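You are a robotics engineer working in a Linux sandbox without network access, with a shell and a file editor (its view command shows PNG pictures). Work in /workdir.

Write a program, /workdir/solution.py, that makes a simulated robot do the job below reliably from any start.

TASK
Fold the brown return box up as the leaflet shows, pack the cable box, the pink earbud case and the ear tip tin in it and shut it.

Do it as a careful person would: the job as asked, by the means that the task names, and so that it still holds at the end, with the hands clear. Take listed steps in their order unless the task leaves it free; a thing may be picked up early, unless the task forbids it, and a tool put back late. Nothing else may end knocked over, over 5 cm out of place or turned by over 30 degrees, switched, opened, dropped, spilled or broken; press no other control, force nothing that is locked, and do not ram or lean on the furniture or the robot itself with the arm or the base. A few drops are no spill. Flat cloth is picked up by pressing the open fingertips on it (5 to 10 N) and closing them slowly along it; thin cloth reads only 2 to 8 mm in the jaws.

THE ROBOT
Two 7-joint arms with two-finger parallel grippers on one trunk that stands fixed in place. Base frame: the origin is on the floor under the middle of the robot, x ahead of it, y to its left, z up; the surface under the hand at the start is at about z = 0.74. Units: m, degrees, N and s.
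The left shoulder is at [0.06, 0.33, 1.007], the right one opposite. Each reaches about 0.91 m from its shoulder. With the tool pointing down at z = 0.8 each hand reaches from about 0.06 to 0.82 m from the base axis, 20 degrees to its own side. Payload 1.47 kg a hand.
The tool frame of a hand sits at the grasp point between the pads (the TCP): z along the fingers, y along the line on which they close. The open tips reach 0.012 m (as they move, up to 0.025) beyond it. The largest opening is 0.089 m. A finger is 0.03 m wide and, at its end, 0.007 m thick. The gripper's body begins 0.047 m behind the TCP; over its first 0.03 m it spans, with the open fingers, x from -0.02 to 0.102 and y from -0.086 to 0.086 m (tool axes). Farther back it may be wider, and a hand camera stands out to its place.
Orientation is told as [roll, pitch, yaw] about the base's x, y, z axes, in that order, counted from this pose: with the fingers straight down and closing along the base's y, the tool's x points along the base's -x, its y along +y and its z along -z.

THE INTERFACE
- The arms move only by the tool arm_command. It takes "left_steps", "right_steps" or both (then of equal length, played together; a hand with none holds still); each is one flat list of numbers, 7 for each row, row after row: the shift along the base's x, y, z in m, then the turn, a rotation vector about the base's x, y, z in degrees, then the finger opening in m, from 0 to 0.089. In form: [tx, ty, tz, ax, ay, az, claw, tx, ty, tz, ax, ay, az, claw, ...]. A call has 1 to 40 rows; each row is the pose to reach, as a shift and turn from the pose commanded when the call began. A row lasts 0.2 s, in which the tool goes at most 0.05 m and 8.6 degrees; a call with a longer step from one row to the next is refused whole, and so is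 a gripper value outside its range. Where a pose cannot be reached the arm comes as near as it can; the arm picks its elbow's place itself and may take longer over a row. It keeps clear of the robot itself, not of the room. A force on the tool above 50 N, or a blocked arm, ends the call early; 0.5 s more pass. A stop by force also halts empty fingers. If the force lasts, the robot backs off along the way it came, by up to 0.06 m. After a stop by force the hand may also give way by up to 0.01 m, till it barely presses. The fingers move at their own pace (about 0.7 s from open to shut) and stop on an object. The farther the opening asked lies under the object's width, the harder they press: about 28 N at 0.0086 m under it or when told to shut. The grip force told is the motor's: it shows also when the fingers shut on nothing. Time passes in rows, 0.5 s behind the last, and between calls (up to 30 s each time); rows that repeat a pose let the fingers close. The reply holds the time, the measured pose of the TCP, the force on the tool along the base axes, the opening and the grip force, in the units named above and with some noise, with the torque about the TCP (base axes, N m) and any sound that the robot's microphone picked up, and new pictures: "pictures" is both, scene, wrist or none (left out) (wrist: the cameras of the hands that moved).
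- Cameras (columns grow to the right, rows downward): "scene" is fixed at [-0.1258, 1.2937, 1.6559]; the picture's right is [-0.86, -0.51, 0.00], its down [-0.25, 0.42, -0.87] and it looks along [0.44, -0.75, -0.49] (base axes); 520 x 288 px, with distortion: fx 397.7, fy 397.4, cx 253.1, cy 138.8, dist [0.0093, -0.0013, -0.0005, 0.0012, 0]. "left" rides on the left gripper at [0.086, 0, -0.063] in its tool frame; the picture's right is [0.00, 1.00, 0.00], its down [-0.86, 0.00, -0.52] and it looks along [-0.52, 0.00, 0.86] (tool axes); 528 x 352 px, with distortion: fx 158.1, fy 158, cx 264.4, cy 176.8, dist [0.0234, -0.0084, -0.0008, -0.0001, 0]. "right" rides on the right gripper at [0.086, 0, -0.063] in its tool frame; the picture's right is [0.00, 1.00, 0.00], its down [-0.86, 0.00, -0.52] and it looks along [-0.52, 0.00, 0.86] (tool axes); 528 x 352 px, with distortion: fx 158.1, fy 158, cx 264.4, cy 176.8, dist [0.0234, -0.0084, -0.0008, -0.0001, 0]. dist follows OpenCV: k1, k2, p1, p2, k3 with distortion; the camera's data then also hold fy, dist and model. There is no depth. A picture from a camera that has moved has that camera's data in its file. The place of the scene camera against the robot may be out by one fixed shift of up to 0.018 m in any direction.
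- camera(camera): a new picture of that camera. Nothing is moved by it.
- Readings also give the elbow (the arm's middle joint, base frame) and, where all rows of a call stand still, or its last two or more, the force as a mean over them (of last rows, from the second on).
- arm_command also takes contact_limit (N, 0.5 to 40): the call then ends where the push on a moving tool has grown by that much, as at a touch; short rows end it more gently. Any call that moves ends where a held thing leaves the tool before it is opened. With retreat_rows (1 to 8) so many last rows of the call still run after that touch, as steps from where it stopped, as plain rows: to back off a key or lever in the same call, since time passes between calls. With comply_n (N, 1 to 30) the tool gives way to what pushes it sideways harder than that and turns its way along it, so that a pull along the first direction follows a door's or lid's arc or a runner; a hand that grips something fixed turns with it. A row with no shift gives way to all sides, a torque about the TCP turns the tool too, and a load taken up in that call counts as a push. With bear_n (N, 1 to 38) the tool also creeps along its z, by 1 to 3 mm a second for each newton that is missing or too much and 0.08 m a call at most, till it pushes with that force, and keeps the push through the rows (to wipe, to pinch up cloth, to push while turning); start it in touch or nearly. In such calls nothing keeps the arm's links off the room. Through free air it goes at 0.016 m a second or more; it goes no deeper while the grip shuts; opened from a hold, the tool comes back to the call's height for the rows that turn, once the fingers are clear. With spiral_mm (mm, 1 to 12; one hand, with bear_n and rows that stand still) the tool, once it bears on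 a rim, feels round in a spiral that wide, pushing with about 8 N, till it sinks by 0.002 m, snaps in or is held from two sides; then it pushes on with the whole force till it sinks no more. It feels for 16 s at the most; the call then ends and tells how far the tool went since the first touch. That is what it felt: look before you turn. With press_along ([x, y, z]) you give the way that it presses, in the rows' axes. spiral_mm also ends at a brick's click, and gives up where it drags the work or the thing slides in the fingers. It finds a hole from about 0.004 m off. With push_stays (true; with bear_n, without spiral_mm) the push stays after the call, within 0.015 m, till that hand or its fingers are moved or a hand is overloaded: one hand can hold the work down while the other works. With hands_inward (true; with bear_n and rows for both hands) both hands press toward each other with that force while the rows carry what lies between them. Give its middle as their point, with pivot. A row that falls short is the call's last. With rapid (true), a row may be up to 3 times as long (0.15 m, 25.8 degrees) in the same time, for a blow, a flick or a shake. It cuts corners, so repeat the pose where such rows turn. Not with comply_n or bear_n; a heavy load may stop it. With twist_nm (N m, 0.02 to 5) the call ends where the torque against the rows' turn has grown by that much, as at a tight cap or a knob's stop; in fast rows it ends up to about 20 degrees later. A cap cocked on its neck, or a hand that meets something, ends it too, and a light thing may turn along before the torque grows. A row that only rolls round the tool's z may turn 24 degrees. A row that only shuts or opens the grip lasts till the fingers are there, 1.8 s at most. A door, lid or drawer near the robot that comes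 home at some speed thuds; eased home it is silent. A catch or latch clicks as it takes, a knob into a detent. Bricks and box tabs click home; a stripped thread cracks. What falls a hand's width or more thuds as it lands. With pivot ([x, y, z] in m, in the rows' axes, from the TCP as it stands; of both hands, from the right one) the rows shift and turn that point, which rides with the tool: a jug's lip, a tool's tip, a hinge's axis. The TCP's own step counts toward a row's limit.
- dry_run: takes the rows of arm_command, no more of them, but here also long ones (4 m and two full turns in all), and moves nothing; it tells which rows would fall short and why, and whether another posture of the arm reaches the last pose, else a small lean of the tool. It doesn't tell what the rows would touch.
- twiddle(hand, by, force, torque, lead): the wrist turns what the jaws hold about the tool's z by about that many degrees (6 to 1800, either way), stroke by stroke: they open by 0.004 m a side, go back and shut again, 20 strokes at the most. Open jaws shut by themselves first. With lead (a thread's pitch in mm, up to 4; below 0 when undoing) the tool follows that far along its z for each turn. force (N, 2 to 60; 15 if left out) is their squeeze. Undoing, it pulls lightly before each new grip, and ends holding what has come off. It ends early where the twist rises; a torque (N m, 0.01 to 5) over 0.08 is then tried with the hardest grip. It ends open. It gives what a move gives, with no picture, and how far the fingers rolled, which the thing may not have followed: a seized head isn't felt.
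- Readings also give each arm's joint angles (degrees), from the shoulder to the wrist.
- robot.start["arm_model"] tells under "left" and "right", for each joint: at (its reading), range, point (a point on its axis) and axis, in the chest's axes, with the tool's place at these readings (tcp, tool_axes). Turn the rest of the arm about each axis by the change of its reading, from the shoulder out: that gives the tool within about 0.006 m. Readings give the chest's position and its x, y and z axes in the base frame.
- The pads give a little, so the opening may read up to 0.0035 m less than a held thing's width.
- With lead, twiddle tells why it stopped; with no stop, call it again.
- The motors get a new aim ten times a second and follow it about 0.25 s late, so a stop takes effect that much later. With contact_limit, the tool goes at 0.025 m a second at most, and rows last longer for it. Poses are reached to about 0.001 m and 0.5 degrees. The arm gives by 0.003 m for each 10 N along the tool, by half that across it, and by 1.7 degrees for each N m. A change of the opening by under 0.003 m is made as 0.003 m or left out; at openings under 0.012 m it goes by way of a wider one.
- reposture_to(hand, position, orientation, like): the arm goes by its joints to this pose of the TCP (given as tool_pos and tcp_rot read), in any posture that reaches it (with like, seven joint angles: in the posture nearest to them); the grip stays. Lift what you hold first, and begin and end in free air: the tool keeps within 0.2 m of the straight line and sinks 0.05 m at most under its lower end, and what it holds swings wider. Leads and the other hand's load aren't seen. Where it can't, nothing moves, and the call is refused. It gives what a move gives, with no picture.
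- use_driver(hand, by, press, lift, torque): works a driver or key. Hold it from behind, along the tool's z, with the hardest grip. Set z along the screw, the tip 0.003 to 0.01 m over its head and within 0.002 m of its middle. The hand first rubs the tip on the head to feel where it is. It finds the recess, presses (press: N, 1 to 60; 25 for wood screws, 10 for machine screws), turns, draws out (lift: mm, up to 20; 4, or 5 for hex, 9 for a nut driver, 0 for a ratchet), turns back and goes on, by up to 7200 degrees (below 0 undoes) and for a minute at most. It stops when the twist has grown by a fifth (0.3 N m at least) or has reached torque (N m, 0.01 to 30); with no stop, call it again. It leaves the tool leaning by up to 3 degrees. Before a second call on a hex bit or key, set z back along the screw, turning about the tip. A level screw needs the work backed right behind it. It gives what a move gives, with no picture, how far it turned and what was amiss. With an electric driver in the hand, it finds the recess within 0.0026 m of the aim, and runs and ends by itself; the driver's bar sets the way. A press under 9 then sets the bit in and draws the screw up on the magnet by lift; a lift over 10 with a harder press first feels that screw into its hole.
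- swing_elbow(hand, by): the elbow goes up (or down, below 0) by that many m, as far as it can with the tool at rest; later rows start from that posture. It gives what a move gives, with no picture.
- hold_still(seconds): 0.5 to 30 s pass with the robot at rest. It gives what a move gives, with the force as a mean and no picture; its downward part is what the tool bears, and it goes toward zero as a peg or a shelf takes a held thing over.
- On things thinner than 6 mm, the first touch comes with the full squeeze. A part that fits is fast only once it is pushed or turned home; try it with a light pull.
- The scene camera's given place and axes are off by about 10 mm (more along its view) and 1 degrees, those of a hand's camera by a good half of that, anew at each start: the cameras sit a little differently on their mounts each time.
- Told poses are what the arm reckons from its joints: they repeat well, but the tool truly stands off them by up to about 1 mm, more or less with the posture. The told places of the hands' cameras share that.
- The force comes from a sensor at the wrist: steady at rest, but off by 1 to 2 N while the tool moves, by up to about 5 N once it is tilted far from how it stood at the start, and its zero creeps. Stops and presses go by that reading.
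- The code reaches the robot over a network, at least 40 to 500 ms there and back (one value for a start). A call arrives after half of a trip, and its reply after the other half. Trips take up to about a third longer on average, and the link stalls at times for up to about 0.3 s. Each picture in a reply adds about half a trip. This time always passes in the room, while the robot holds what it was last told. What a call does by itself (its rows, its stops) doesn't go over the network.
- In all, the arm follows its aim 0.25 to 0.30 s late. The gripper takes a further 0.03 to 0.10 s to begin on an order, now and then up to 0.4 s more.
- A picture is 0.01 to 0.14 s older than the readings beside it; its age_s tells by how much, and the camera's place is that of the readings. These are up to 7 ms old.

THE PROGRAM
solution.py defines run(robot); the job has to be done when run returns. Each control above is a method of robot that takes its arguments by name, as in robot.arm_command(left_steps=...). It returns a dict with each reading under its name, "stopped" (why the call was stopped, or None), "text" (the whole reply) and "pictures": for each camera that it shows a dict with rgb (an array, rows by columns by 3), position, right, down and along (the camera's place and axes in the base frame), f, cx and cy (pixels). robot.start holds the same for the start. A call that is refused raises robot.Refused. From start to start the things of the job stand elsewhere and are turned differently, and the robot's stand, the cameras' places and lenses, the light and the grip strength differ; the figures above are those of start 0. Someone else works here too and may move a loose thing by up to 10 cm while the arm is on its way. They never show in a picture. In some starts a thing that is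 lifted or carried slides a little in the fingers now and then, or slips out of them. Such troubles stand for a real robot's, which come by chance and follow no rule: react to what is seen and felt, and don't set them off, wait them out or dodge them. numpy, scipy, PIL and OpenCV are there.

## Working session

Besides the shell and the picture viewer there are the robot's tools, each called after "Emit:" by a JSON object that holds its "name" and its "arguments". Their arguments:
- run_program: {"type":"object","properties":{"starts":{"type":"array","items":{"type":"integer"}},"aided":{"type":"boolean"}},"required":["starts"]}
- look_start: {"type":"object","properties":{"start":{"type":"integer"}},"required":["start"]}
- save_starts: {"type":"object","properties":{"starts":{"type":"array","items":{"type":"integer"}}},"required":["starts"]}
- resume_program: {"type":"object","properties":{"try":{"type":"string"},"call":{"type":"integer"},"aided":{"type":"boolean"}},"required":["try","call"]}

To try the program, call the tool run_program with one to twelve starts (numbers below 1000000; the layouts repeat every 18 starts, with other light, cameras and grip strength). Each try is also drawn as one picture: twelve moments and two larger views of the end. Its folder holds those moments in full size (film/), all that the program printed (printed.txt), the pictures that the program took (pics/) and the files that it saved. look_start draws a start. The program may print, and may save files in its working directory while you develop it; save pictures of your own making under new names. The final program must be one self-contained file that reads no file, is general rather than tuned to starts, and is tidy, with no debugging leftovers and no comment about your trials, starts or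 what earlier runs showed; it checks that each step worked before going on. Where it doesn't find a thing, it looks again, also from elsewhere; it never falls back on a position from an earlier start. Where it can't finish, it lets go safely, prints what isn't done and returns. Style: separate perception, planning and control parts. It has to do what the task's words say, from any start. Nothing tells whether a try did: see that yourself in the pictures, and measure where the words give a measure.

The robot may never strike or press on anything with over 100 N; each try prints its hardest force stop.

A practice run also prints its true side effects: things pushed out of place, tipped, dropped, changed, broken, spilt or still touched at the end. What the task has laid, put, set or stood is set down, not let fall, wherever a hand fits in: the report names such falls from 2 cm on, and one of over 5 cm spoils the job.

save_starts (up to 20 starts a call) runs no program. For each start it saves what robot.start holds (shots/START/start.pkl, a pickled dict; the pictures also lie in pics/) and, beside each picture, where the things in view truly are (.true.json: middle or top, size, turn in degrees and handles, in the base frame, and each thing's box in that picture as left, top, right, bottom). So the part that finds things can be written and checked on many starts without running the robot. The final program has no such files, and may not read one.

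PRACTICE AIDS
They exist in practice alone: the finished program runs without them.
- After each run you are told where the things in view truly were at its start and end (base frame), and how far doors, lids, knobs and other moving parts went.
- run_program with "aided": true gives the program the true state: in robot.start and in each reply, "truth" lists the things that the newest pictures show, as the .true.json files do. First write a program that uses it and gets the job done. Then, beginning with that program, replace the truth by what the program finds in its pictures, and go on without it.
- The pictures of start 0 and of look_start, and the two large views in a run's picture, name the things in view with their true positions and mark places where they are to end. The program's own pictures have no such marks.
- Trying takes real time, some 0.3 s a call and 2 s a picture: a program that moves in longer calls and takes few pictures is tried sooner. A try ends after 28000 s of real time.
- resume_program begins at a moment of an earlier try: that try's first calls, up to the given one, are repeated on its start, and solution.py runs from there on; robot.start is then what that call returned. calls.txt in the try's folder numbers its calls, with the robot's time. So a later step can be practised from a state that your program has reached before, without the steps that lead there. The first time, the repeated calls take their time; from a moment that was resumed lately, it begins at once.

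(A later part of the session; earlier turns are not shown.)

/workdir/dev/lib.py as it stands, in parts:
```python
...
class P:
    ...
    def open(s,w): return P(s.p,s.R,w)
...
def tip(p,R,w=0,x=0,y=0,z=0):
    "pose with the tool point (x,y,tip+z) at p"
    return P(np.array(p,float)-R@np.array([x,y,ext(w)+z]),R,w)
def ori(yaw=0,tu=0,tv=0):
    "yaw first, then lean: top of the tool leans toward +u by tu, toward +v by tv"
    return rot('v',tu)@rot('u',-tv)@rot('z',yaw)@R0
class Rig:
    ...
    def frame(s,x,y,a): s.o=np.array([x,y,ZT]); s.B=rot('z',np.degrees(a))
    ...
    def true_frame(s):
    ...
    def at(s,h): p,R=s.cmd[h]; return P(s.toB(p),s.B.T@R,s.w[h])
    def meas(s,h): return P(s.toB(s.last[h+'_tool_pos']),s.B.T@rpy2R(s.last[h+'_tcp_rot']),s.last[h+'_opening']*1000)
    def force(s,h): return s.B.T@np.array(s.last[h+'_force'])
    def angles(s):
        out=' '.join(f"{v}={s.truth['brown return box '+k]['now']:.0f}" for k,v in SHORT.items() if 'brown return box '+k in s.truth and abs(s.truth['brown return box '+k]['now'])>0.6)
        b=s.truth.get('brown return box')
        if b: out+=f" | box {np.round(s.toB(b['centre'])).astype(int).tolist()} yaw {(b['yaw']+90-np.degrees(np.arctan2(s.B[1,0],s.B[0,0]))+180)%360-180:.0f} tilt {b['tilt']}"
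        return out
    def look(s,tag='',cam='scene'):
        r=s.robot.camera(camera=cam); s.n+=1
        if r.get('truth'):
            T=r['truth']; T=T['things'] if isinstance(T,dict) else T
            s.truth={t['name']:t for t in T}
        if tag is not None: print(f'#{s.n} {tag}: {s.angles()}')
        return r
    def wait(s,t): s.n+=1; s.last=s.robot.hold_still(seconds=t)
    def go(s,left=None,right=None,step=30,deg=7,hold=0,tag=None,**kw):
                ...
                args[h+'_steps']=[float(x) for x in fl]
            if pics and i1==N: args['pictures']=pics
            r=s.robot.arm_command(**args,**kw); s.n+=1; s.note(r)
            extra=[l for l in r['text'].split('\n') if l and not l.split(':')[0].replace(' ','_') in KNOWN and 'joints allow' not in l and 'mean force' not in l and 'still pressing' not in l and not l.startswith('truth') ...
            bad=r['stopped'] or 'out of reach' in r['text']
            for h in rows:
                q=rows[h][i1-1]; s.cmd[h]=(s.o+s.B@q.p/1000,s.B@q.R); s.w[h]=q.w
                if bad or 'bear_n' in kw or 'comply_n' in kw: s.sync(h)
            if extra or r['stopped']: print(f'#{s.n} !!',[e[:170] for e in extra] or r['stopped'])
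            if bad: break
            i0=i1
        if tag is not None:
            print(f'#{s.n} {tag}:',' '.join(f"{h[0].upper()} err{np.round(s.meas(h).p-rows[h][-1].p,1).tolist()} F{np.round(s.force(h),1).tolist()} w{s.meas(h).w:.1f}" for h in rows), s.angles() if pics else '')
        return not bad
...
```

```bash
cd /workdir; python3 - <<'E'
s=open('dev/lib.py').read()
s=s.replace("""if extra or r['stopped']: print""","""if 'contact_limit' in kw: extra=[e for e in extra if 'as much as was asked' not in e]
            if extra or (r['stopped'] and 'contact_limit' not in kw): print""")
open('dev/lib.py','w').write(s)
E
cat > solution.py <<'E'
import sys; sys.path.insert(0,'/workdir/dev')
from lib import *
def run(robot):
    g=Rig(robot); g.frame(*g.true_frame())
    Rr=ori(0,0,-35)
    g.go(left=tip([0,150,60],ori(0),0),right=tip([0,-60,60],Rr,y=-7))
    g.go(right=tip([0,-60,6],Rr,y=-7),hold=2)
    g.go(right=tip([0,-60,-3],Rr,y=-7),step=2,hold=2,tag='press')
    V={'pad2':(ori(0,0,2.5),89,0,44.4),'outer-15':(ori(0,0,-10),0,0,-7),'side':(ori(80,0,0),0,None,0),'corner':(ori(45,0,-10),0,None,0)}
    for name,(R,w,x,y) in V.items():
        if x is None:
            c=min([(x,y) for x in (-15,15) for y in (-7,7)],key=lambda c:(R@[c[0],c[1],0])[1]); x,y=c
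        f=lambda v,z: tip([0,v,z],R,w,x=x,y=y)
        g.go(left=f(148,15),hold=2); g.go(left=f(148,3),hold=2)
        g.go(left=f(148,-3),step=0.5,contact_limit=1.5)
        z0=(g.meas('left').p-f(148,0).p)[2]; print(name,'table',round(z0,2))
        out=[]
        for v in (145,143,142,141,140,139,138,137):
            g.go(left=f(v,z0-0.3),hold=2)
            m=g.meas('left').p-f(0,z0).p; F=g.B.T@np.array(g.last['left_mean force'])
            out.append(f'{m[1]:.1f},{m[2]:.1f}:F{F[1]:.1f},{F[2]:.1f}')
        print('  ',' | '.join(out))
        g.go(left=f(137,z0+5),step=1,hold=2,tag='lift',pictures='wrist')
        g.go(left=f(150,15))
E
```

```text
(no output)
```

Emit:
{"name": "run_program", "arguments": {"starts": [6], "aided": true}}

```text
start 6: the program ran to its end; ended at 92 s after 55 calls; force stops 0; side effects: return box is still touched; picture: runs/008_start6/film.png
truly, at the start (base frame, m): brown return box middle [0.467, -0.02, 0.741], turned -91.0 degrees; cable box middle [0.39, -0.194, 0.749], turned -149.0 degrees; brown return box inside top [0.468, -0.02, 0.743], turned -91.0 degrees; pink earbud case middle [0.346, 0.255, 0.751], turned -137.0 degrees; ear tip tin middle [0.297, -0.146, 0.748], turned 17.0 degrees; brown return box left side middle [0.468, 0.096, 0.741], turned to 0.0 degrees (shut 90.0, open 0.0); brown return box left front ear middle [0.381, 0.097, 0.741], turned to -0.0 degrees (shut 90.0, open 0.0); brown return box left back ear middle [0.555, 0.095, 0.741], turned to 0.0 degrees (shut 90.0, open 0.0); brown return box front wall middle [0.38, -0.019, 0.741], turned to -0.0 degrees (shut 90.0, open 0.0); brown return box right side middle [0.465, -0.137, 0.741], turned to 0.0 degrees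 (shut 90.0, open 0.0); brown return box right front ear middle [0.378, -0.136, 0.741], turned to -0.0 degrees (shut 90.0, open 0.0); brown return box wall top middle [0.352, -0.019, 0.741], turned to -0.0 degrees (shut 90.0, open 0.0); brown return box back wall middle [0.554, -0.021, 0.741], turned to -0.0 degrees (shut 90.0, open 0.0); brown return box inner wall middle [0.324, -0.018, 0.741], turned to -0.0 degrees (shut 90.0, open 0.0); brown return box left lid wing middle [0.639, 0.083, 0.741], turned to 0.0 degrees (shut 90.0, open 0.0); brown return box right back ear middle [0.551, -0.138, 0.741], turned to 0.0 degrees (shut 90.0, open 0.0)
truly, at the end (base frame, m): brown return box middle [0.467, -0.025, 0.741], turned -91.0 degrees; cable box middle [0.39, -0.195, 0.749], turned -150.0 degrees; brown return box inside top [0.469, -0.025, 0.743], turned -91.0 degrees; pink earbud case middle [0.346, 0.255, 0.751], turned -137.0 degrees; brown return box right side middle [0.466, -0.142, 0.742], turned to 0.3 degrees (shut 90.0, open 0.0); brown return box left side middle [0.469, 0.092, 0.742], turned to 0.1 degrees (shut 90.0, open 0.0); brown return box left back ear middle [0.555, 0.09, 0.742], turned to 0.0 degrees (shut 90.0, open 0.0); brown return box right back ear middle [0.552, -0.143, 0.742], turned to 0.0 degrees (shut 90.0, open 0.0); brown return box right front ear middle [0.378, -0.14, 0.742], turned to 0.0 degrees (shut 90.0, open 0.0); brown return box front wall middle [0.381, -0.024, 0.742], turned to 0.1 degrees (shut 90.0, open 0.0); brown return box back wall middle [0.554, -0.026, 0.741], turned to 0.0 degrees (shut 90.0, open 0.0); brown return box left front ear middle [0.382, 0.093, 0.742], turned to -0.0 degrees (shut 90.0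, open 0.0); brown return box wall top middle [0.352, -0.023, 0.742], turned to -0.0 degrees (shut 90.0, open 0.0); brown return box inner wall middle [0.324, -0.023, 0.742], turned to -0.0 degrees (shut 90.0, open 0.0); brown return box right lid wing middle [0.637, -0.133, 0.742], turned to 0.1 degrees (shut 90.0, open 0.0); brown return box lid middle [0.636, -0.027, 0.741], turned to -0.0 degrees (shut 90.0, open 0.0)
truly, parts that move: brown return box left side turns from 90 (shut) to 0 (open) degrees: 0 at the start, 0 to 3.3 on the way, 0.1 at the end; brown return box left front ear turns from 90 (shut) to 0 (open) degrees: -0 at the start, -0 to -0 on the way, -0 at the end; brown return box left back ear turns from 90 (shut) to 0 (open) degrees: 0 at the start, 0 to 0 on the way, 0 at the end; brown return box front wall turns from 90 (shut) to 0 (open) degrees: -0 at the start, -0 to 0.1 on the way, 0.1 at the end; brown return box right side turns from 90 (shut) to 0 (open) degrees: 0 at the start, 0 to 0.3 on the way, 0.3 at the end; brown return box right front ear turns from 90 (shut) to 0 (open) degrees: -0 at the start, -0 to -0 on the way, 0 at the end; brown return box wall top turns from 90 (shut) to 0 (open) degrees: -0 at the start, -0 to -0 on the way, -0 at the end; brown return box back wall turns from 90 (shut) to 0 (open) degrees: -0 at the start, -0 to 0.1 on the way, 0 at the end
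#3 press: R err[0.2, 0.6, 3.4] F[-1.8, -0.4, 8.5] w0.0 
pad2 table 0.31
   145.6,0.1:F0.3,1.7 | 143.7,0.4:F0.7,0.6 | 143.0,0.4:F0.9,2.0 | 141.2,0.1:F0.2,1.6 | 141.1,0.2:F2.0,0.8 | 140.7,0.0:F4.2,2.2 | 140.3,0.2:F3.5,0.8 | 138.2,0.1:F3.5,0.7
#15 lift: L err[0.3, 0.9, -0.2] F[-0.4, 1.5, -0.8] w88.8 LS=3 | box [0, -4, 2] yaw -0 tilt 0
outer-15 table -0.47
   144.5,0.1:F-0.0,0.2 | 142.5,0.2:F-0.0,0.3 | 141.5,0.1:F0.0,0.4 | 140.4,-0.1:F0.1,0.3 | 139.5,0.0:F0.1,0.2 | 138.5,0.0:F0.0,0.2 | 138.0,0.1:F1.1,0.4 | 136.7,0.1:F0.9,0.4
#28 lift: L err[0.2, -0.4, -0.3] F[-0.1, -0.1, 0.1] w0.0  | box [0, -5, 1] yaw -0 tilt 0
side table 0.28
   145.2,0.0:F0.1,0.0 | 143.1,0.0:F0.0,-0.0 | 141.9,0.0:F-0.1,-0.2 | 140.8,0.0:F-0.0,-0.2 | 139.9,-0.1:F-0.1,-0.2 | 138.8,-0.1:F0.1,-0.1 | 137.9,0.0:F0.1,-0.2 | 136.9,-0.3:F0.1,-0.0
#41 lift: L err[0.4, -0.1, 0.0] F[-0.2, 0.1, -0.1] w0.0  | box [0, -5, 1] yaw -0 tilt 0
corner table -0.25
   145.2,0.0:F-0.1,0.2 | 142.8,0.0:F-0.1,0.1 | 141.8,0.0:F-0.0,0.1 | 140.9,0.0:F0.1,0.1 | 139.9,0.0:F0.0,0.1 | 138.7,-0.2:F-0.1,0.1 | 138.0,-0.1:F-0.1,-0.1 | 136.9,0.0:F0.2,0.1
#54 lift: L err[-0.6, -0.0, -0.3] F[-0.3, -0.2, 0.1] w0.0  | box [0, -5, 1] yaw -0 tilt 0
```

```bash
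cd /workdir; cat > solution.py <<'E'
import sys; sys.path.insert(0,'/workdir/dev')
from lib import *
def run(robot):
    g=Rig(robot); g.frame(*g.true_frame())
    Rr=ori(0,0,-35); Rl=ori(0,0,2.5)
    def pad(v,z,R=Rl): return tip([0,v,z],R,89,y=44.4)
    g.go(left=pad(148,60),right=tip([0,-60,60],Rr,y=-7))
    g.go(left=pad(148,3),right=tip([0,-60,6],Rr,y=-7),hold=2)
    g.go(right=tip([0,-60,-6],Rr,y=-7),step=2,hold=2,tag='press')
    g.go(left=pad(148,-3),step=0.5,contact_limit=1.5)
    z0=(g.meas('left').p-pad(148,0).p)[2]; print(z0)
    def arc(a,r=47.5,t=None):
        s=np.radians(a); return pad(91.5+r*np.cos(s),z0-0.3+r*np.sin(s),ori(0,0,2.5+a*0.6 if t is None else t))
    g.go(left=[pad(143,z0-0.3),pad(139,z0-0.3)]+[arc(a) for a in (3,6,10,15,20,25,30)],step=2,hold=2,tag='30',pictures='wrist')
    print(g.force('right'),g.meas('right').p)
    def P1(v,z,t): return pad(v,z,ori(0,0,t))
    g.go(left=P1(115,25,30),step=3,hold=2,tag='50',pictures='wrist')
    g.go(left=P1(135,15,30),step=3,hold=2,tag='rel',pictures='wrist')
    g.go(left=[P1(115,25,30),P1(93,25,30)],step=3,hold=2,tag='90',pictures='wrist')
    g.go(left=[P1(115,25,30),P1(135,15,30)],step=3,hold=2,tag='rel',pictures='wrist')
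    g.wait(5); g.look('5s','left')
    g.go(left=[P1(115,25,30),P1(93,25,30),P1(80,30,30)],step=3,hold=2,tag='110',pictures='wrist')
    g.go(left=[P1(93,25,30),P1(125,25,30)],step=3,hold=2,tag='rel',pictures='wrist')
    g.go(left=[P1(93,25,30),P1(80,30,30),P1(66,28,30)],step=3,hold=2,tag='135',pictures='wrist')
    g.go(left=[P1(80,30,30),P1(125,30,30)],step=3,hold=2,tag='rel',pictures='wrist')
    g.wait(20); g.look('20s','left')
E
```

```text
(no output)
```

Emit:
{"name": "run_program", "arguments": {"starts": [6], "aided": true}}

```text
start 6: the program ran to its end; ended at 79 s after 17 calls; force stops 0; side effects: return box is still touched; picture: runs/009_start6/film.png
truly, at the start (base frame, m): brown return box middle [0.467, -0.02, 0.741], turned -91.0 degrees; cable box middle [0.39, -0.194, 0.749], turned -149.0 degrees; brown return box inside top [0.468, -0.02, 0.743], turned -91.0 degrees; pink earbud case middle [0.346, 0.255, 0.751], turned -137.0 degrees; ear tip tin middle [0.297, -0.146, 0.748], turned 17.0 degrees; brown return box left side middle [0.468, 0.096, 0.741], turned to 0.0 degrees (shut 90.0, open 0.0); brown return box left front ear middle [0.381, 0.097, 0.741], turned to -0.0 degrees (shut 90.0, open 0.0); brown return box left back ear middle [0.555, 0.095, 0.741], turned to 0.0 degrees (shut 90.0, open 0.0); brown return box front wall middle [0.38, -0.019, 0.741], turned to -0.0 degrees (shut 90.0, open 0.0); brown return box right side middle [0.465, -0.137, 0.741], turned to 0.0 degrees (shut 90.0, open 0.0); brown return box right front ear middle [0.378, -0.136, 0.741], turned to -0.0 degrees (shut 90.0, open 0.0); brown return box wall top middle [0.352, -0.019, 0.741], turned to -0.0 degrees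 (shut 90.0, open 0.0); brown return box back wall middle [0.554, -0.021, 0.741], turned to -0.0 degrees (shut 90.0, open 0.0); brown return box inner wall middle [0.324, -0.018, 0.741], turned to -0.0 degrees (shut 90.0, open 0.0); brown return box left lid wing middle [0.639, 0.083, 0.741], turned to 0.0 degrees (shut 90.0, open 0.0); brown return box right back ear middle [0.551, -0.138, 0.741], turned to 0.0 degrees (shut 90.0, open 0.0)
truly, at the end (base frame, m): brown return box middle [0.467, -0.022, 0.741], turned -91.0 degrees; cable box middle [0.39, -0.194, 0.749], turned -149.0 degrees; brown return box inside top [0.469, -0.022, 0.743], turned -91.0 degrees; pink earbud case middle [0.346, 0.255, 0.751], turned -137.0 degrees; ear tip tin middle [0.297, -0.146, 0.748], turned 17.0 degrees; brown return box right side middle [0.466, -0.138, 0.742], turned to 0.7 degrees (shut 90.0, open 0.0); brown return box left side middle [0.469, 0.095, 0.742], turned to 0.7 degrees (shut 90.0, open 0.0); brown return box right back ear middle [0.552, -0.139, 0.742], turned to 0.0 degrees (shut 90.0, open 0.0); brown return box right front ear middle [0.378, -0.137, 0.742], turned to -0.0 degrees (shut 90.0, open 0.0); brown return box left front ear middle [0.381, 0.096, 0.742], turned to -0.0 degrees (shut 90.0, open 0.0); brown return box left back ear middle [0.555, 0.094, 0.742], turned to -0.0 degrees (shut 90.0, open 0.0); brown return box back wall middle [0.554, -0.023, 0.741], turned to 0.0 degrees (shut 90.0, open 0.0); brown return box front wall middle [0.38, -0.021, 0.742], turned to 0.0 degrees (shut 90.0, open 0.0); brown return box wall top middle [0.352, -0.02, 0.742], turned to -0.0 degrees (shut 90.0, open 0.0); brown return box inner wall middle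 [0.324, -0.02, 0.742], turned to -0.0 degrees (shut 90.0, open 0.0); brown return box right lid wing middle [0.637, -0.129, 0.742], turned to 0.2 degrees (shut 90.0, open 0.0)
truly, parts that move: brown return box left side turns from 90 (shut) to 0 (open) degrees: 0 at the start, 0 to 0.7 on the way, 0.7 at the end; brown return box left front ear turns from 90 (shut) to 0 (open) degrees: -0 at the start, -0 to -0 on the way, -0 at the end; brown return box left back ear turns from 90 (shut) to 0 (open) degrees: 0 at the start, 0 to 0 on the way, -0 at the end; brown return box front wall turns from 90 (shut) to 0 (open) degrees: -0 at the start, -0 to -0 on the way, 0 at the end; brown return box right side turns from 90 (shut) to 0 (open) degrees: 0 at the start, 0 to 0.8 on the way, 0.7 at the end; brown return box right front ear turns from 90 (shut) to 0 (open) degrees: -0 at the start, -0 to -0 on the way, -0 at the end; brown return box wall top turns from 90 (shut) to 0 (open) degrees: -0 at the start, -0 to -0 on the way, -0 at the end; brown return box back wall turns from 90 (shut) to 0 (open) degrees: -0 at the start, -0 to -0 on the way, 0 at the end
#3 press: R err[0.2, -0.2, 5.7] F[-4.3, -3.9, 14.1] w0.0 
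0.5057633453885995
#5 30: L err[-0.3, 0.2, -0.5] F[0.1, 0.0, -0.5] w88.8 LS=1 RS=1 | box [0, -2, 1] yaw -0 tilt 0
[-0.48863047 -0.90622308  3.7       ] [  0.86610875 -68.79454815  25.        ]
#6 50: L err[0.6, 0.2, -0.3] F[0.6, 0.0, -0.8] w88.8 LS=1 RS=1 | box [0, -2, 1] yaw -0 tilt 0
#7 rel: L err[0.3, 0.4, -0.5] F[0.2, 0.1, -0.8] w88.8 LS=1 RS=1 | box [0, -2, 1] yaw -0 tilt 0
#8 90: L err[0.1, 0.3, -0.3] F[0.3, 0.1, -0.7] w88.8 LS=1 RS=1 | box [0, -2, 1] yaw -0 tilt 0
#9 rel: L err[-0.1, 0.4, -0.5] F[0.3, -0.5, -0.5] w88.8 LS=1 RS=1 | box [0, -2, 1] yaw -0 tilt 0
#11 5s: LS=1 RS=1 | box [0, -2, 1] yaw -0 tilt 0
#12 110: L err[-0.1, 0.4, 0.0] F[0.1, -0.1, -0.9] w88.8 LS=1 RS=1 | box [0, -2, 1] yaw -0 tilt 0
#13 rel: L err[-0.4, 0.2, -0.7] F[0.5, -0.1, -0.9] w88.8 LS=1 RS=1 | box [0, -2, 1] yaw -0 tilt 0
#14 135: L err[0.5, 0.4, -0.1] F[0.3, -0.1, -1.0] w88.8 LS=1 RS=1 | box [0, -2, 1] yaw -0 tilt 0
#15 rel: L err[0.0, 0.1, -0.1] F[0.5, -0.2, -1.0] w88.8 LS=1 RS=1 | box [0, -2, 1] yaw -0 tilt 0
#17 20s: LS=1 RS=1 | box [0, -2, 1] yaw -0 tilt 0
```

```bash
cd /workdir; cat > solution.py <<'E'
import sys; sys.path.insert(0,'/workdir/dev')
from lib import *
def run(robot):
    g=Rig(robot); g.frame(*g.true_frame())
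    Rr=ori(0,0,-35); Rl=ori(0,0,2.5)
    def pad(v,z,R=Rl): return tip([0,v,z],R,89,y=44.4)
    g.go(left=pad(148,60),right=tip([0,-60,60],Rr,y=-7))
    g.go(left=pad(148,3),right=tip([0,-60,4],Rr,y=-7),hold=2)
    g.go(right=[g.at('right')]*6,bear_n=15,push_stays=True,press_along=[0,0,-1],tag='press')
    g.go(left=pad(148,-3),step=0.5,contact_limit=1.5)
    z0=(g.meas('left').p-pad(148,0).p)[2]; print(z0)
    def arc(a,r=47.5,t=None):
        s=np.radians(a); return pad(91.5+r*np.cos(s),z0-0.3+r*np.sin(s),ori(0,0,2.5+a*0.3 if t is None else t))
    g.go(left=[pad(143,z0-0.5),pad(139.5,z0-0.5)],step=1,hold=2,tag='in')
    for a in (3,6,10,15,20,30):
        g.go(left=arc(a,48),step=1,hold=2,tag=f'{a}',pictures='wrist')
    print(g.force('right'),g.meas('right').p)
    def P1(v,z,t): return pad(v,z,ori(0,0,t))
    g.go(left=P1(115,25,30),step=3,hold=2,tag='50',pictures='wrist')
    g.go(left=P1(135,15,30),step=3,hold=2,tag='rel',pictures='wrist')
    g.go(left=[P1(115,25,30),P1(93,25,30)],step=3,hold=2,tag='90',pictures='wrist')
    g.go(left=[P1(115,25,30),P1(135,15,30)],step=3,hold=2,tag='rel',pictures='wrist')
    g.wait(5); g.look('5s','left')
    g.go(left=[P1(115,25,30),P1(93,25,30),P1(80,30,30)],step=3,hold=2,tag='110',pictures='wrist')
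    g.go(left=[P1(93,25,30),P1(125,25,30)],step=3,hold=2,tag='rel',pictures='wrist')
    g.go(left=[P1(93,25,30),P1(80,30,30),P1(66,28,30)],step=3,hold=2,tag='135',pictures='wrist')
    g.go(left=[P1(80,30,30),P1(125,30,30)],step=3,hold=2,tag='rel',pictures='wrist')
    g.wait(20); g.look('20s','left')
E
```

```text
(no output)
```

Emit:
{"name": "run_program", "arguments": {"starts": [6], "aided": true}}

```text
start 6: the program ran to its end; ended at 91 s after 23 calls; force stops 0; side effects: return box is still touched; picture: runs/010_start6/film.png
truly, at the start (base frame, m): brown return box middle [0.467, -0.02, 0.741], turned -91.0 degrees; cable box middle [0.39, -0.194, 0.749], turned -149.0 degrees; brown return box inside top [0.468, -0.02, 0.743], turned -91.0 degrees; pink earbud case middle [0.346, 0.255, 0.751], turned -137.0 degrees; ear tip tin middle [0.297, -0.146, 0.748], turned 17.0 degrees; brown return box left side middle [0.468, 0.096, 0.741], turned to 0.0 degrees (shut 90.0, open 0.0); brown return box left front ear middle [0.381, 0.097, 0.741], turned to -0.0 degrees (shut 90.0, open 0.0); brown return box left back ear middle [0.555, 0.095, 0.741], turned to 0.0 degrees (shut 90.0, open 0.0); brown return box front wall middle [0.38, -0.019, 0.741], turned to -0.0 degrees (shut 90.0, open 0.0); brown return box right side middle [0.465, -0.137, 0.741], turned to 0.0 degrees (shut 90.0, open 0.0); brown return box right front ear middle [0.378, -0.136, 0.741], turned to -0.0 degrees (shut 90.0, open 0.0); brown return box wall top middle [0.352, -0.019, 0.741], turned to -0.0 degrees (shut 90.0, open 0.0); brown return box back wall middle [0.554, -0.021, 0.741], turned to -0.0 degrees (shut 90.0, open 0.0); brown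 return box inner wall middle [0.324, -0.018, 0.741], turned to -0.0 degrees (shut 90.0, open 0.0); brown return box left lid wing middle [0.639, 0.083, 0.741], turned to 0.0 degrees (shut 90.0, open 0.0); brown return box right back ear middle [0.551, -0.138, 0.741], turned to 0.0 degrees (shut 90.0, open 0.0)
truly, at the end (base frame, m): brown return box middle [0.467, -0.02, 0.741], turned -91.0 degrees; cable box middle [0.39, -0.194, 0.749], turned -149.0 degrees; brown return box inside top [0.469, -0.02, 0.743], turned -91.0 degrees; pink earbud case middle [0.346, 0.255, 0.751], turned -137.0 degrees; ear tip tin middle [0.297, -0.146, 0.748], turned 17.0 degrees; brown return box right side middle [0.466, -0.136, 0.742], turned to 0.1 degrees (shut 90.0, open 0.0); brown return box left side middle [0.469, 0.097, 0.742], turned to 0.0 degrees (shut 90.0, open 0.0); brown return box right back ear middle [0.552, -0.137, 0.742], turned to 0.0 degrees (shut 90.0, open 0.0); brown return box right front ear middle [0.378, -0.135, 0.742], turned to 0.0 degrees (shut 90.0, open 0.0); brown return box left front ear middle [0.381, 0.098, 0.742], turned to -0.0 degrees (shut 90.0, open 0.0); brown return box left back ear middle [0.555, 0.096, 0.741], turned to 0.0 degrees (shut 90.0, open 0.0); brown return box back wall middle [0.554, -0.021, 0.741], turned to 0.0 degrees (shut 90.0, open 0.0); brown return box front wall middle [0.381, -0.019, 0.742], turned to 0.0 degrees (shut 90.0, open 0.0); brown return box wall top middle [0.352, -0.018, 0.742], turned to -0.0 degrees (shut 90.0, open 0.0); brown return box inner wall middle [0.324, -0.018, 0.742], turned to -0.0 degrees (shut 90.0, open 0.0); brown return box right lid wing middle [0.637, -0.127, 0.741],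 turned to 0.0 degrees (shut 90.0, open 0.0)
truly, parts that move: brown return box left side turns from 90 (shut) to 0 (open) degrees: 0 at the start, 0 to 7 on the way, 0 at the end; brown return box left front ear turns from 90 (shut) to 0 (open) degrees: -0 at the start, -0 to -0 on the way, -0 at the end; brown return box left back ear turns from 90 (shut) to 0 (open) degrees: 0 at the start, 0 to 0 on the way, 0 at the end; brown return box front wall turns from 90 (shut) to 0 (open) degrees: -0 at the start, -0 to -0 on the way, 0 at the end; brown return box right side turns from 90 (shut) to 0 (open) degrees: 0 at the start, 0 to 0.1 on the way, 0.1 at the end; brown return box right front ear turns from 90 (shut) to 0 (open) degrees: -0 at the start, -0 to -0 on the way, 0 at the end; brown return box wall top turns from 90 (shut) to 0 (open) degrees: -0 at the start, -0 to -0 on the way, -0 at the end; brown return box back wall turns from 90 (shut) to 0 (open) degrees: -0 at the start, -0 to -0 on the way, 0 at the end
#3 press: R err[-0.1, -0.1, -4.1] F[-4.3, -4.3, 15.2] w0.0 
0.3057633453886215
#5 in: L err[0.7, 2.0, 0.5] F[1.4, 2.0, 0.3] w88.8 
#6 3: L err[0.9, 1.8, -0.6] F[1.7, 3.2, -0.7] w88.8 LS=2 | box [0, 0, 1] yaw -0 tilt 0
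#7 6: L err[0.7, 1.9, -0.9] F[1.3, 2.3, -1.0] w88.8 LS=4 | box [0, 0, 1] yaw -0 tilt 0
#8 10: L err[0.3, 2.1, -1.4] F[0.8, 3.1, -1.6] w88.8 LS=7 | box [0, 0, 1] yaw -0 tilt 0
#9 15: L err[0.5, 0.7, -0.3] F[0.0, 0.0, -0.6] w88.8  | box [0, 0, 1] yaw -0 tilt 0
#10 20: L err[0.3, 0.4, 0.5] F[0.1, -0.1, -0.6] w88.8  | box [0, 0, 1] yaw -0 tilt 0
#11 30: L err[0.7, 0.6, -0.2] F[0.2, -0.2, -0.5] w88.8  | box [0, 0, 1] yaw -0 tilt 0
[-3.0607291 -3.1387796 15.1      ] [  0.35355958 -67.80092179  23.8       ]
#12 50: L err[0.3, -0.0, 0.5] F[0.5, -0.2, -0.9] w88.8  | box [0, 0, 1] yaw -0 tilt 0
#13 rel: L err[0.3, 0.5, 0.2] F[0.2, 0.0, -0.8] w88.8  | box [0, 0, 1] yaw -0 tilt 0
#14 90: L err[0.3, 0.9, 0.1] F[0.4, 0.2, -0.7] w88.8  | box [0, 0, 1] yaw -0 tilt 0
#15 rel: L err[0.8, 0.8, 0.2] F[0.4, -0.2, -0.7] w88.8  | box [0, 0, 1] yaw -0 tilt 0
#17 5s:  | box [0, 0, 1] yaw -0 tilt 0
#18 110: L err[0.9, 0.9, 0.1] F[0.5, 0.1, -1.0] w88.8  | box [0, 0, 1] yaw -0 tilt 0
#19 rel: L err[0.6, 0.5, 0.0] F[0.5, 0.0, -1.2] w88.8  | box [0, 0, 1] yaw -0 tilt 0
#20 135: L err[0.7, 0.4, -0.3] F[0.4, 0.1, -1.1] w88.8  | box [0, 0, 1] yaw -0 tilt 0
#21 rel: L err[0.5, 1.0, -0.2] F[0.3, -0.3, -0.8] w88.8  | box [0, 0, 1] yaw -0 tilt 0
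#23 20s:  | box [0, 0, 1] yaw -0 tilt 0
```

```bash
cd /workdir; cat > solution.py <<'E'
import sys; sys.path.insert(0,'/workdir/dev')
from lib import *
def run(robot):
    g=Rig(robot); g.frame(*g.true_frame())
    Rr=ori(0,0,-35); Rl=ori(0,0,2.5)
    def pad(v,z,R=Rl): return tip([0,v,z],R,89,y=44.4)
    g.go(left=pad(148,60),right=tip([0,-60,60],Rr,y=-7))
    g.go(left=pad(148,3),right=tip([0,-60,4],Rr,y=-7),hold=2)
    g.go(right=[g.at('right')]*8,bear_n=25,push_stays=True,press_along=[0,0,-1],tag='press')
    g.go(left=pad(148,-3),step=0.5,contact_limit=1.5)
    z0=(g.meas('left').p-pad(148,0).p)[2]; print(z0)
    def arc(a,r=47.5,t=None):
        s=np.radians(a); return pad(91.5+r*np.cos(s),z0-0.5+r*np.sin(s),ori(0,0,2.5 if t is None else t))
    g.go(left=[pad(143,z0-0.5),pad(136.5,z0-0.5)],step=1,hold=2,tag='in')
    for a in (4,8,12,16,22,30):
        g.go(left=arc(a,45),step=1.5,hold=2,tag=f'{a}',pictures='wrist')
    print(g.force('right'),g.meas('right').p)
    def P1(v,z,t): return pad(v,z,ori(0,0,t))
    g.go(left=P1(115,25,30),step=3,hold=2,tag='50',pictures='wrist')
    if 'LS' not in g.angles(): return
    g.go(left=P1(135,15,30),step=3,hold=2,tag='rel',pictures='wrist')
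    g.go(left=[P1(115,25,30),P1(93,25,30)],step=3,hold=2,tag='90',pictures='wrist')
    g.go(left=[P1(115,25,30),P1(135,15,30)],step=3,hold=2,tag='rel',pictures='wrist')
    g.wait(5); g.look('5s','left')
    g.go(left=[P1(115,25,30),P1(93,25,30),P1(80,30,30)],step=3,hold=2,tag='110',pictures='wrist')
    g.go(left=[P1(93,25,30),P1(125,25,30)],step=3,hold=2,tag='rel',pictures='wrist')
    g.go(left=[P1(93,25,30),P1(80,30,30),P1(66,28,30)],step=3,hold=2,tag='135',pictures='wrist')
    g.go(left=[P1(80,30,30),P1(125,30,30)],step=3,hold=2,tag='rel',pictures='wrist')
    g.wait(20); g.look('20s','left')
E
```

```text
(no output)
```

Emit:
{"name": "run_program", "arguments": {"starts": [6], "aided": true}}

```text
start 6: the program ran to its end; ended at 89 s after 23 calls; force stops 0; side effects: return box is still touched; picture: runs/011_start6/film.png
truly, at the start (base frame, m): brown return box middle [0.467, -0.02, 0.741], turned -91.0 degrees; cable box middle [0.39, -0.194, 0.749], turned -149.0 degrees; brown return box inside top [0.468, -0.02, 0.743], turned -91.0 degrees; pink earbud case middle [0.346, 0.255, 0.751], turned -137.0 degrees; ear tip tin middle [0.297, -0.146, 0.748], turned 17.0 degrees; brown return box left side middle [0.468, 0.096, 0.741], turned to 0.0 degrees (shut 90.0, open 0.0); brown return box left front ear middle [0.381, 0.097, 0.741], turned to -0.0 degrees (shut 90.0, open 0.0); brown return box left back ear middle [0.555, 0.095, 0.741], turned to 0.0 degrees (shut 90.0, open 0.0); brown return box front wall middle [0.38, -0.019, 0.741], turned to -0.0 degrees (shut 90.0, open 0.0); brown return box right side middle [0.465, -0.137, 0.741], turned to 0.0 degrees (shut 90.0, open 0.0); brown return box right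 front ear middle [0.378, -0.136, 0.741], turned to -0.0 degrees (shut 90.0, open 0.0); brown return box wall top middle [0.352, -0.019, 0.741], turned to -0.0 degrees (shut 90.0, open 0.0); brown return box back wall middle [0.554, -0.021, 0.741], turned to -0.0 degrees (shut 90.0, open 0.0); brown return box inner wall middle [0.324, -0.018, 0.741], turned to -0.0 degrees (shut 90.0, open 0.0); brown return box left lid wing middle [0.639, 0.083, 0.741], turned to 0.0 degrees (shut 90.0, open 0.0); brown return box right back ear middle [0.551, -0.138, 0.741], turned to 0.0 degrees (shut 90.0, open 0.0)
truly, at the end (base frame, m): brown return box middle [0.47, -0.023, 0.741], turned -91.0 degrees; cable box middle [0.39, -0.194, 0.749], turned -150.0 degrees; brown return box inside top [0.472, -0.023, 0.743], turned -91.0 degrees; pink earbud case middle [0.346, 0.255, 0.751], turned -137.0 degrees; ear tip tin middle [0.297, -0.146, 0.748], turned 17.0 degrees; brown return box left side middle [0.472, 0.078, 0.765], turned to 68.0 degrees (shut 90.0, open 0.0); brown return box right side middle [0.467, -0.139, 0.742], turned to 0.1 degrees (shut 90.0, open 0.0); brown return box left front ear middle [0.385, 0.08, 0.765], turned to -0.0 degrees (shut 90.0, open 0.0); brown return box left back ear middle [0.559, 0.076, 0.765], turned to 0.0 degrees (shut 90.0, open 0.0); brown return box right back ear middle [0.554, -0.141, 0.742], turned to 0.1 degrees (shut 90.0, open 0.0); brown return box right front ear middle [0.38, -0.137, 0.742], turned to 0.0 degrees (shut 90.0, open 0.0); brown return box back wall middle [0.557, -0.025, 0.741], turned to 0.1 degrees (shut 90.0, open 0.0); brown return box front wall middle [0.383, -0.021, 0.742], turned to 0.0 degrees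 (shut 90.0, open 0.0); brown return box wall top middle [0.355, -0.02, 0.742], turned to -0.0 degrees (shut 90.0, open 0.0); brown return box inner wall middle [0.327, -0.02, 0.742], turned to -0.0 degrees (shut 90.0, open 0.0); brown return box right lid wing middle [0.639, -0.132, 0.742], turned to 0.0 degrees (shut 90.0, open 0.0)
truly, parts that move: brown return box left side turns from 90 (shut) to 0 (open) degrees: 0 at the start, 0 to 130.2 on the way, 68 at the end; brown return box left front ear turns from 90 (shut) to 0 (open) degrees: -0 at the start, -0 to -0 on the way, -0 at the end; brown return box left back ear turns from 90 (shut) to 0 (open) degrees: 0 at the start, 0 to 0 on the way, 0 at the end; brown return box front wall turns from 90 (shut) to 0 (open) degrees: -0 at the start, -0 to -0 on the way, 0 at the end; brown return box right side turns from 90 (shut) to 0 (open) degrees: 0 at the start, 0 to 0.1 on the way, 0.1 at the end; brown return box right front ear turns from 90 (shut) to 0 (open) degrees: -0 at the start, -0 to -0 on the way, 0 at the end; brown return box wall top turns from 90 (shut) to 0 (open) degrees: -0 at the start, -0 to -0 on the way, -0 at the end; brown return box back wall turns from 90 (shut) to 0 (open) degrees: -0 at the start, -0 to 0.1 on the way, 0.1 at the end
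#3 press: R err[0.4, 0.5, -4.3] F[-6.1, -4.1, 24.6] w0.0 
0.7057633453886893
#5 in: L err[0.6, 4.7, -0.2] F[-0.9, 6.7, 2.1] w88.8 
#6 4: L err[0.8, 4.7, -1.9] F[0.4, 6.0, 0.0] w88.8 LS=2 | box [0, 0, 1] yaw -0 tilt 0
#7 8: L err[0.6, 5.0, -2.5] F[0.1, 6.3, -1.1] w88.8 LS=5 | box [0, 0, 1] yaw -0 tilt 0
#8 12: L err[0.5, 5.1, -2.6] F[0.3, 7.5, -1.3] w88.8 LS=8 | box [0, 0, 1] yaw -0 tilt 0
#9 16: L err[0.5, 5.4, -2.9] F[0.2, 7.5, -1.3] w88.8 LS=11 | box [0, 0, 1] yaw -0 tilt 0
#10 22: L err[0.6, 5.2, -2.2] F[0.4, 7.3, -1.5] w88.8 LS=17 | box [0, 0, 1] yaw -0 tilt 0
#11 30: L err[0.8, 5.7, -2.2] F[0.2, 8.6, 0.0] w89.1 LS=24 | box [0, 0, 1] yaw -0 tilt 0
[-5.55171884 -3.8701961  24.3       ] [  0.85226108 -67.69463532  23.6       ]
#12 50: L err[3.0, 13.4, 2.8] F[-4.6, 23.9, 11.1] w89.1 LS=34 | box [1, -2, 1] yaw -0 tilt 0
#13 rel: L err[2.5, 1.4, 0.9] F[2.7, 3.0, 0.1] w88.8 LS=17 | box [1, -2, 1] yaw -0 tilt 0
#14 90: L err[0.8, 1.5, -0.1] F[0.7, 3.3, 0.4] w88.8 LS=76 | box [2, -4, 1] yaw -0 tilt 0
#15 rel: L err[0.2, -0.1, -0.3] F[0.4, -0.2, -0.7] w88.8 LS=41 | box [2, -4, 1] yaw -0 tilt 0
#17 5s: LS=41 | box [3, -4, 1] yaw -0 tilt 0
#18 110: L err[0.8, 2.9, -1.3] F[0.8, 4.0, -2.6] w88.8 LS=102 | box [3, -4, 1] yaw -0 tilt 0
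#19 rel: L err[0.3, 0.5, -0.6] F[0.7, -0.1, -0.8] w88.8 LS=52 | box [3, -4, 1] yaw -0 tilt 0
#20 135: L err[1.3, 1.7, -0.7] F[0.1, 2.8, -0.7] w88.8 LS=130 | box [3, -3, 1] yaw -0 tilt 0
#21 rel: L err[0.5, 0.9, -0.4] F[0.4, -0.1, -1.0] w88.8 LS=68 | box [3, -3, 1] yaw -0 tilt 0
#23 20s: LS=68 | box [3, -3, 1] yaw -0 tilt 0
```

```bash
cd /workdir; python3 -c "import mujoco" 2>&1; python3 -c "import numba" 2>&1; python3 -c "import matplotlib" 2>&1; which gcc g++ cc; cat > solution.py <<'E'
import sys; sys.path.insert(0,'/workdir/dev')
from lib import *
import time
def run(robot):
    t0=time.time()
    g=Rig(robot) if 'left_tool_pos' in robot.start else None
    g.look('','left'); g.frame(*g.true_frame())
    Rl=ori(0,0,0)
    def T(v,z,y=-7): return tip([0,v,z],Rl,0,y=y)
    g.go(left=g.at('left')+[0,15,0]); g.go(left=g.at('left').open(0),hold=3)
    g.go(left=T(125,35))
    def arc(a,r=35): s=np.radians(a); return T(91.5+r*np.cos(s),1.5+r*np.sin(s))
    for rep,t in enumerate((0.5,15,0.5)):
        g.go(left=[arc(a) for a in (70,85,100,115,130)],step=5)
        g.go(left=[T(62,22),T(55,14)],step=4,hold=2,tag='160',pictures='wrist')
        g.go(left=T(55,0),step=1,contact_limit=8,tag='flat',pictures='wrist')
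        g.wait(t); g.look('held','left')
        g.go(left=[T(55,14),T(62,25),T(80,45),T(125,40)],step=5,hold=2,tag='rel',pictures='wrist')
    print(time.time()-t0)
E
```

```text
Traceback (most recent call last):
  File "<string>", line 1, in <module>
    import numba
ModuleNotFoundError: No module named 'numba'
Traceback (most recent call last):
  File "<string>", line 1, in <module>
    import matplotlib
ModuleNotFoundError: No module named 'matplotlib'which: no gcc in (/usr/local/sbin:/usr/local/bin:/usr/sbin:/usr/bin:/sbin:/bin)
which: no g++ in (/usr/local/sbin:/usr/local/bin:/usr/sbin:/usr/bin:/sbin:/bin)
which: no cc in (/usr/local/sbin:/usr/local/bin:/usr/sbin:/usr/bin:/sbin:/bin)
```

Emit:
{"name": "resume_program", "arguments": {"try": "011_start6", "call": 21, "aided": true}}

```text
start 6: the program ran to its end; ended at 136 s after 22 calls; force stops 1, the hardest at 50 N; side effects: return box is still touched; return box left side is still touched; picture: runs/012_start6/film.png
truly, at the start (base frame, m): brown return box middle [0.467, -0.02, 0.741], turned -91.0 degrees; cable box middle [0.39, -0.194, 0.749], turned -149.0 degrees; brown return box inside top [0.468, -0.02, 0.743], turned -91.0 degrees; pink earbud case middle [0.346, 0.255, 0.751], turned -137.0 degrees; ear tip tin middle [0.297, -0.146, 0.748], turned 17.0 degrees; brown return box left side middle [0.468, 0.096, 0.741], turned to 0.0 degrees (shut 90.0, open 0.0); brown return box left front ear middle [0.381, 0.097, 0.741], turned to -0.0 degrees (shut 90.0, open 0.0); brown return box left back ear middle [0.555, 0.095, 0.741], turned to 0.0 degrees (shut 90.0, open 0.0); brown return box front wall middle [0.38, -0.019, 0.741], turned to -0.0 degrees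 (shut 90.0, open 0.0); brown return box right side middle [0.465, -0.137, 0.741], turned to 0.0 degrees (shut 90.0, open 0.0); brown return box right front ear middle [0.378, -0.136, 0.741], turned to -0.0 degrees (shut 90.0, open 0.0); brown return box wall top middle [0.352, -0.019, 0.741], turned to -0.0 degrees (shut 90.0, open 0.0); brown return box back wall middle [0.554, -0.021, 0.741], turned to -0.0 degrees (shut 90.0, open 0.0); brown return box inner wall middle [0.324, -0.018, 0.741], turned to -0.0 degrees (shut 90.0, open 0.0); brown return box left lid wing middle [0.639, 0.083, 0.741], turned to 0.0 degrees (shut 90.0, open 0.0); brown return box right back ear middle [0.551, -0.138, 0.741], turned to 0.0 degrees (shut 90.0, open 0.0)
truly, at the end (base frame, m): brown return box middle [0.475, -0.009, 0.742], turned -93.0 degrees; cable box middle [0.39, -0.194, 0.749], turned -150.0 degrees; brown return box inside top [0.477, -0.009, 0.743], turned -93.0 degrees; pink earbud case middle [0.346, 0.255, 0.751], turned -137.0 degrees; brown return box left side middle [0.481, 0.086, 0.766], turned to 81.7 degrees (shut 90.0, open 0.0); brown return box right side middle [0.469, -0.125, 0.742], turned to 0.4 degrees (shut 90.0, open 0.0); brown return box left front ear middle [0.399, 0.107, 0.764], turned to -34.7 degrees (shut 90.0, open 0.0); brown return box right front ear middle [0.381, -0.12, 0.742], turned to 0.2 degrees (shut 90.0, open 0.0); brown return box right back ear middle [0.555, -0.13, 0.742], turned to 0.1 degrees (shut 90.0, open 0.0); brown return box left back ear middle [0.562, 0.099, 0.764], turned to -37.9 degrees (shut 90.0, open 0.0); brown return box front wall middle [0.389, -0.004, 0.742], turned to 0.3 degrees (shut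 90.0, open 0.0); brown return box back wall middle [0.562, -0.014, 0.742], turned to -0.1 degrees (shut 90.0, open 0.0); brown return box wall top middle [0.36, -0.002, 0.742], turned to -0.1 degrees (shut 90.0, open 0.0); brown return box inner wall middle [0.332, -0.001, 0.742], turned to -0.0 degrees (shut 90.0, open 0.0); brown return box right lid wing middle [0.64, -0.124, 0.742], turned to 0.1 degrees (shut 90.0, open 0.0); brown return box lid middle [0.643, -0.018, 0.742], turned to 0.0 degrees (shut 90.0, open 0.0)
truly, parts that move: brown return box left side turns from 90 (shut) to 0 (open) degrees: 0 at the start, 0 to 161 on the way, 81.7 at the end; brown return box left front ear turns from 90 (shut) to 0 (open) degrees: -0 at the start, -78.5 to -0 on the way, -34.7 at the end; brown return box left back ear turns from 90 (shut) to 0 (open) degrees: 0 at the start, -78.5 to 0 on the way, -37.9 at the end; brown return box front wall turns from 90 (shut) to 0 (open) degrees: -0 at the start, -0 to 0.3 on the way, 0.3 at the end; brown return box right side turns from 90 (shut) to 0 (open) degrees: 0 at the start, 0 to 0.4 on the way, 0.4 at the end; brown return box right front ear turns from 90 (shut) to 0 (open) degrees: -0 at the start, -0 to 0.2 on the way, 0.2 at the end; brown return box wall top turns from 90 (shut) to 0 (open) degrees: -0 at the start, -0.1 to -0 on the way, -0.1 at the end; brown return box back wall turns from 90 (shut) to 0 (open) degrees: -0 at the start, -0.1 to 0.1 on the way, -0.1 at the end
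#1 : LS=68 | box [470, -23, 1] yaw -1 tilt 0
#4 !! ['stops so far: 1, the hardest at 50 N', 'stopped in row 5 (right hand): the force on the tool passed its limit at 50 N (the readings are from after the stop); the commanded pose is now the measured one']
#5 !! ['stops so far: 1, the hardest at 50 N']
#6 !! ['stops so far: 1, the hardest at 50 N']
#6 160: L err[-1.9, -1.7, 9.3] F[-10.2, 3.7, 26.5] w9.3 LS=148 LF=-31 LB=-30 | box [1, 7, 1] yaw -1 tilt 0
#7 !! ['stops so far: 1, the hardest at 50 N']
#7 flat: L err[-1.1, -8.1, 20.5] F[-2.3, -0.4, 8.9] w0.0 LS=159 LF=-73 LB=-72 | box [1, 6, 1] yaw -1 tilt 0
#9 held: LS=159 LF=-73 LB=-73 | box [1, 6, 1] yaw -1 tilt 0
#10 !! ['stops so far: 1, the hardest at 50 N']
#10 rel: L err[2.6, -2.9, 2.9] F[-0.3, -3.9, 14.4] w0.0 LS=79 LF=-25 LB=-26 | box [3, 16, 1] yaw -2 tilt 0
#11 !! ['stops so far: 1, the hardest at 50 N']
#12 !! ['stops so far: 1, the hardest at 50 N']
#12 160: L err[1.9, 7.2, 1.0] F[-4.3, 12.2, 16.0] w0.0 LS=161 LF=-78 LB=-78 | box [4, 11, 1] yaw -2 tilt 0
#13 !! ['stops so far: 1, the hardest at 50 N']
#13 flat: L err[2.1, 7.2, 17.3] F[-2.5, 3.4, 6.1] w0.0 LS=159 LF=-74 LB=-74 | box [4, 11, 1] yaw -2 tilt 0
#15 held: LS=159 LF=-73 LB=-73 | box [4, 10, 1] yaw -2 tilt 0
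#16 !! ['stops so far: 1, the hardest at 50 N']
#16 rel: L err[1.6, -4.4, 3.2] F[-0.8, -3.6, 10.5] w0.0 LS=81 LF=-30 LB=-32 | box [4, 16, 1] yaw -2 tilt 0
#17 !! ['stops so far: 1, the hardest at 50 N']
#18 !! ['stops so far: 1, the hardest at 50 N']
#18 160: L err[0.9, 2.6, 2.1] F[-4.3, 9.3, 14.2] w0.0 LS=161 LF=-78 LB=-78 | box [5, 11, 1] yaw -1 tilt 0
#19 !! ['stops so far: 1, the hardest at 50 N']
#19 flat: L err[1.0, 1.3, 18.1] F[-1.8, 3.6, 6.2] w0.0 LS=159 LF=-75 LB=-75 | box [5, 9, 1] yaw -1 tilt 0
#21 held: LS=159 LF=-75 LB=-75 | box [5, 9, 1] yaw -1 tilt 0
#22 !! ['stops so far: 1, the hardest at 50 N']
#22 rel: L err[0.6, -6.9, 3.3] F[-1.7, -4.6, 10.0] w0.0 LS=82 LF=-35 LB=-38 | box [5, 15, 2] yaw -2 tilt 0
126.7201566696167
```

```bash
cd /workdir; python3 - <<'E'
import mujoco, scipy, cv2, numpy
print(mujoco.__version__, scipy.__version__, cv2.__version__, numpy.__version__)
E
for gl in osmesa egl; do MUJOCO_GL=$gl timeout 60 python3 - <<'E' 2>&1 | tail -1
import mujoco,time
m=mujoco.MjModel.from_xml_string('<mujoco><worldbody><light pos="0 0 1"/><geom type="box" size=".1 .1 .1"/></worldbody></mujoco>')
d=mujoco.MjData(m); mujoco.mj_forward(m,d)
r=mujoco.Renderer(m,240,320); t=time.time(); r.update_scene(d); print(r.render().mean(),time.time()-t)
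E
done; ls runs/012_start6/pics | head -30
```

```text
3.10.0 1.16.1 4.12.0 2.3.5
AttributeError: 'NoneType' object has no attribute 'glGetError'
AttributeError: 'NoneType' object has no attribute 'eglQueryString'
031_left.json
031_left.png
033_left.json
033_left.png
039_left.json
039_left.png
041_left.json
041_left.png
044_left.json
044_left.png
045_left.json
045_left.png
048_left.json
048_left.png
050_left.json
050_left.png
053_left.json
053_left.png
054_left.json
054_left.png
057_left.json
057_left.png
058_left.json
058_left.png
061_left.json
061_left.png
062_left.json
062_left.png
```

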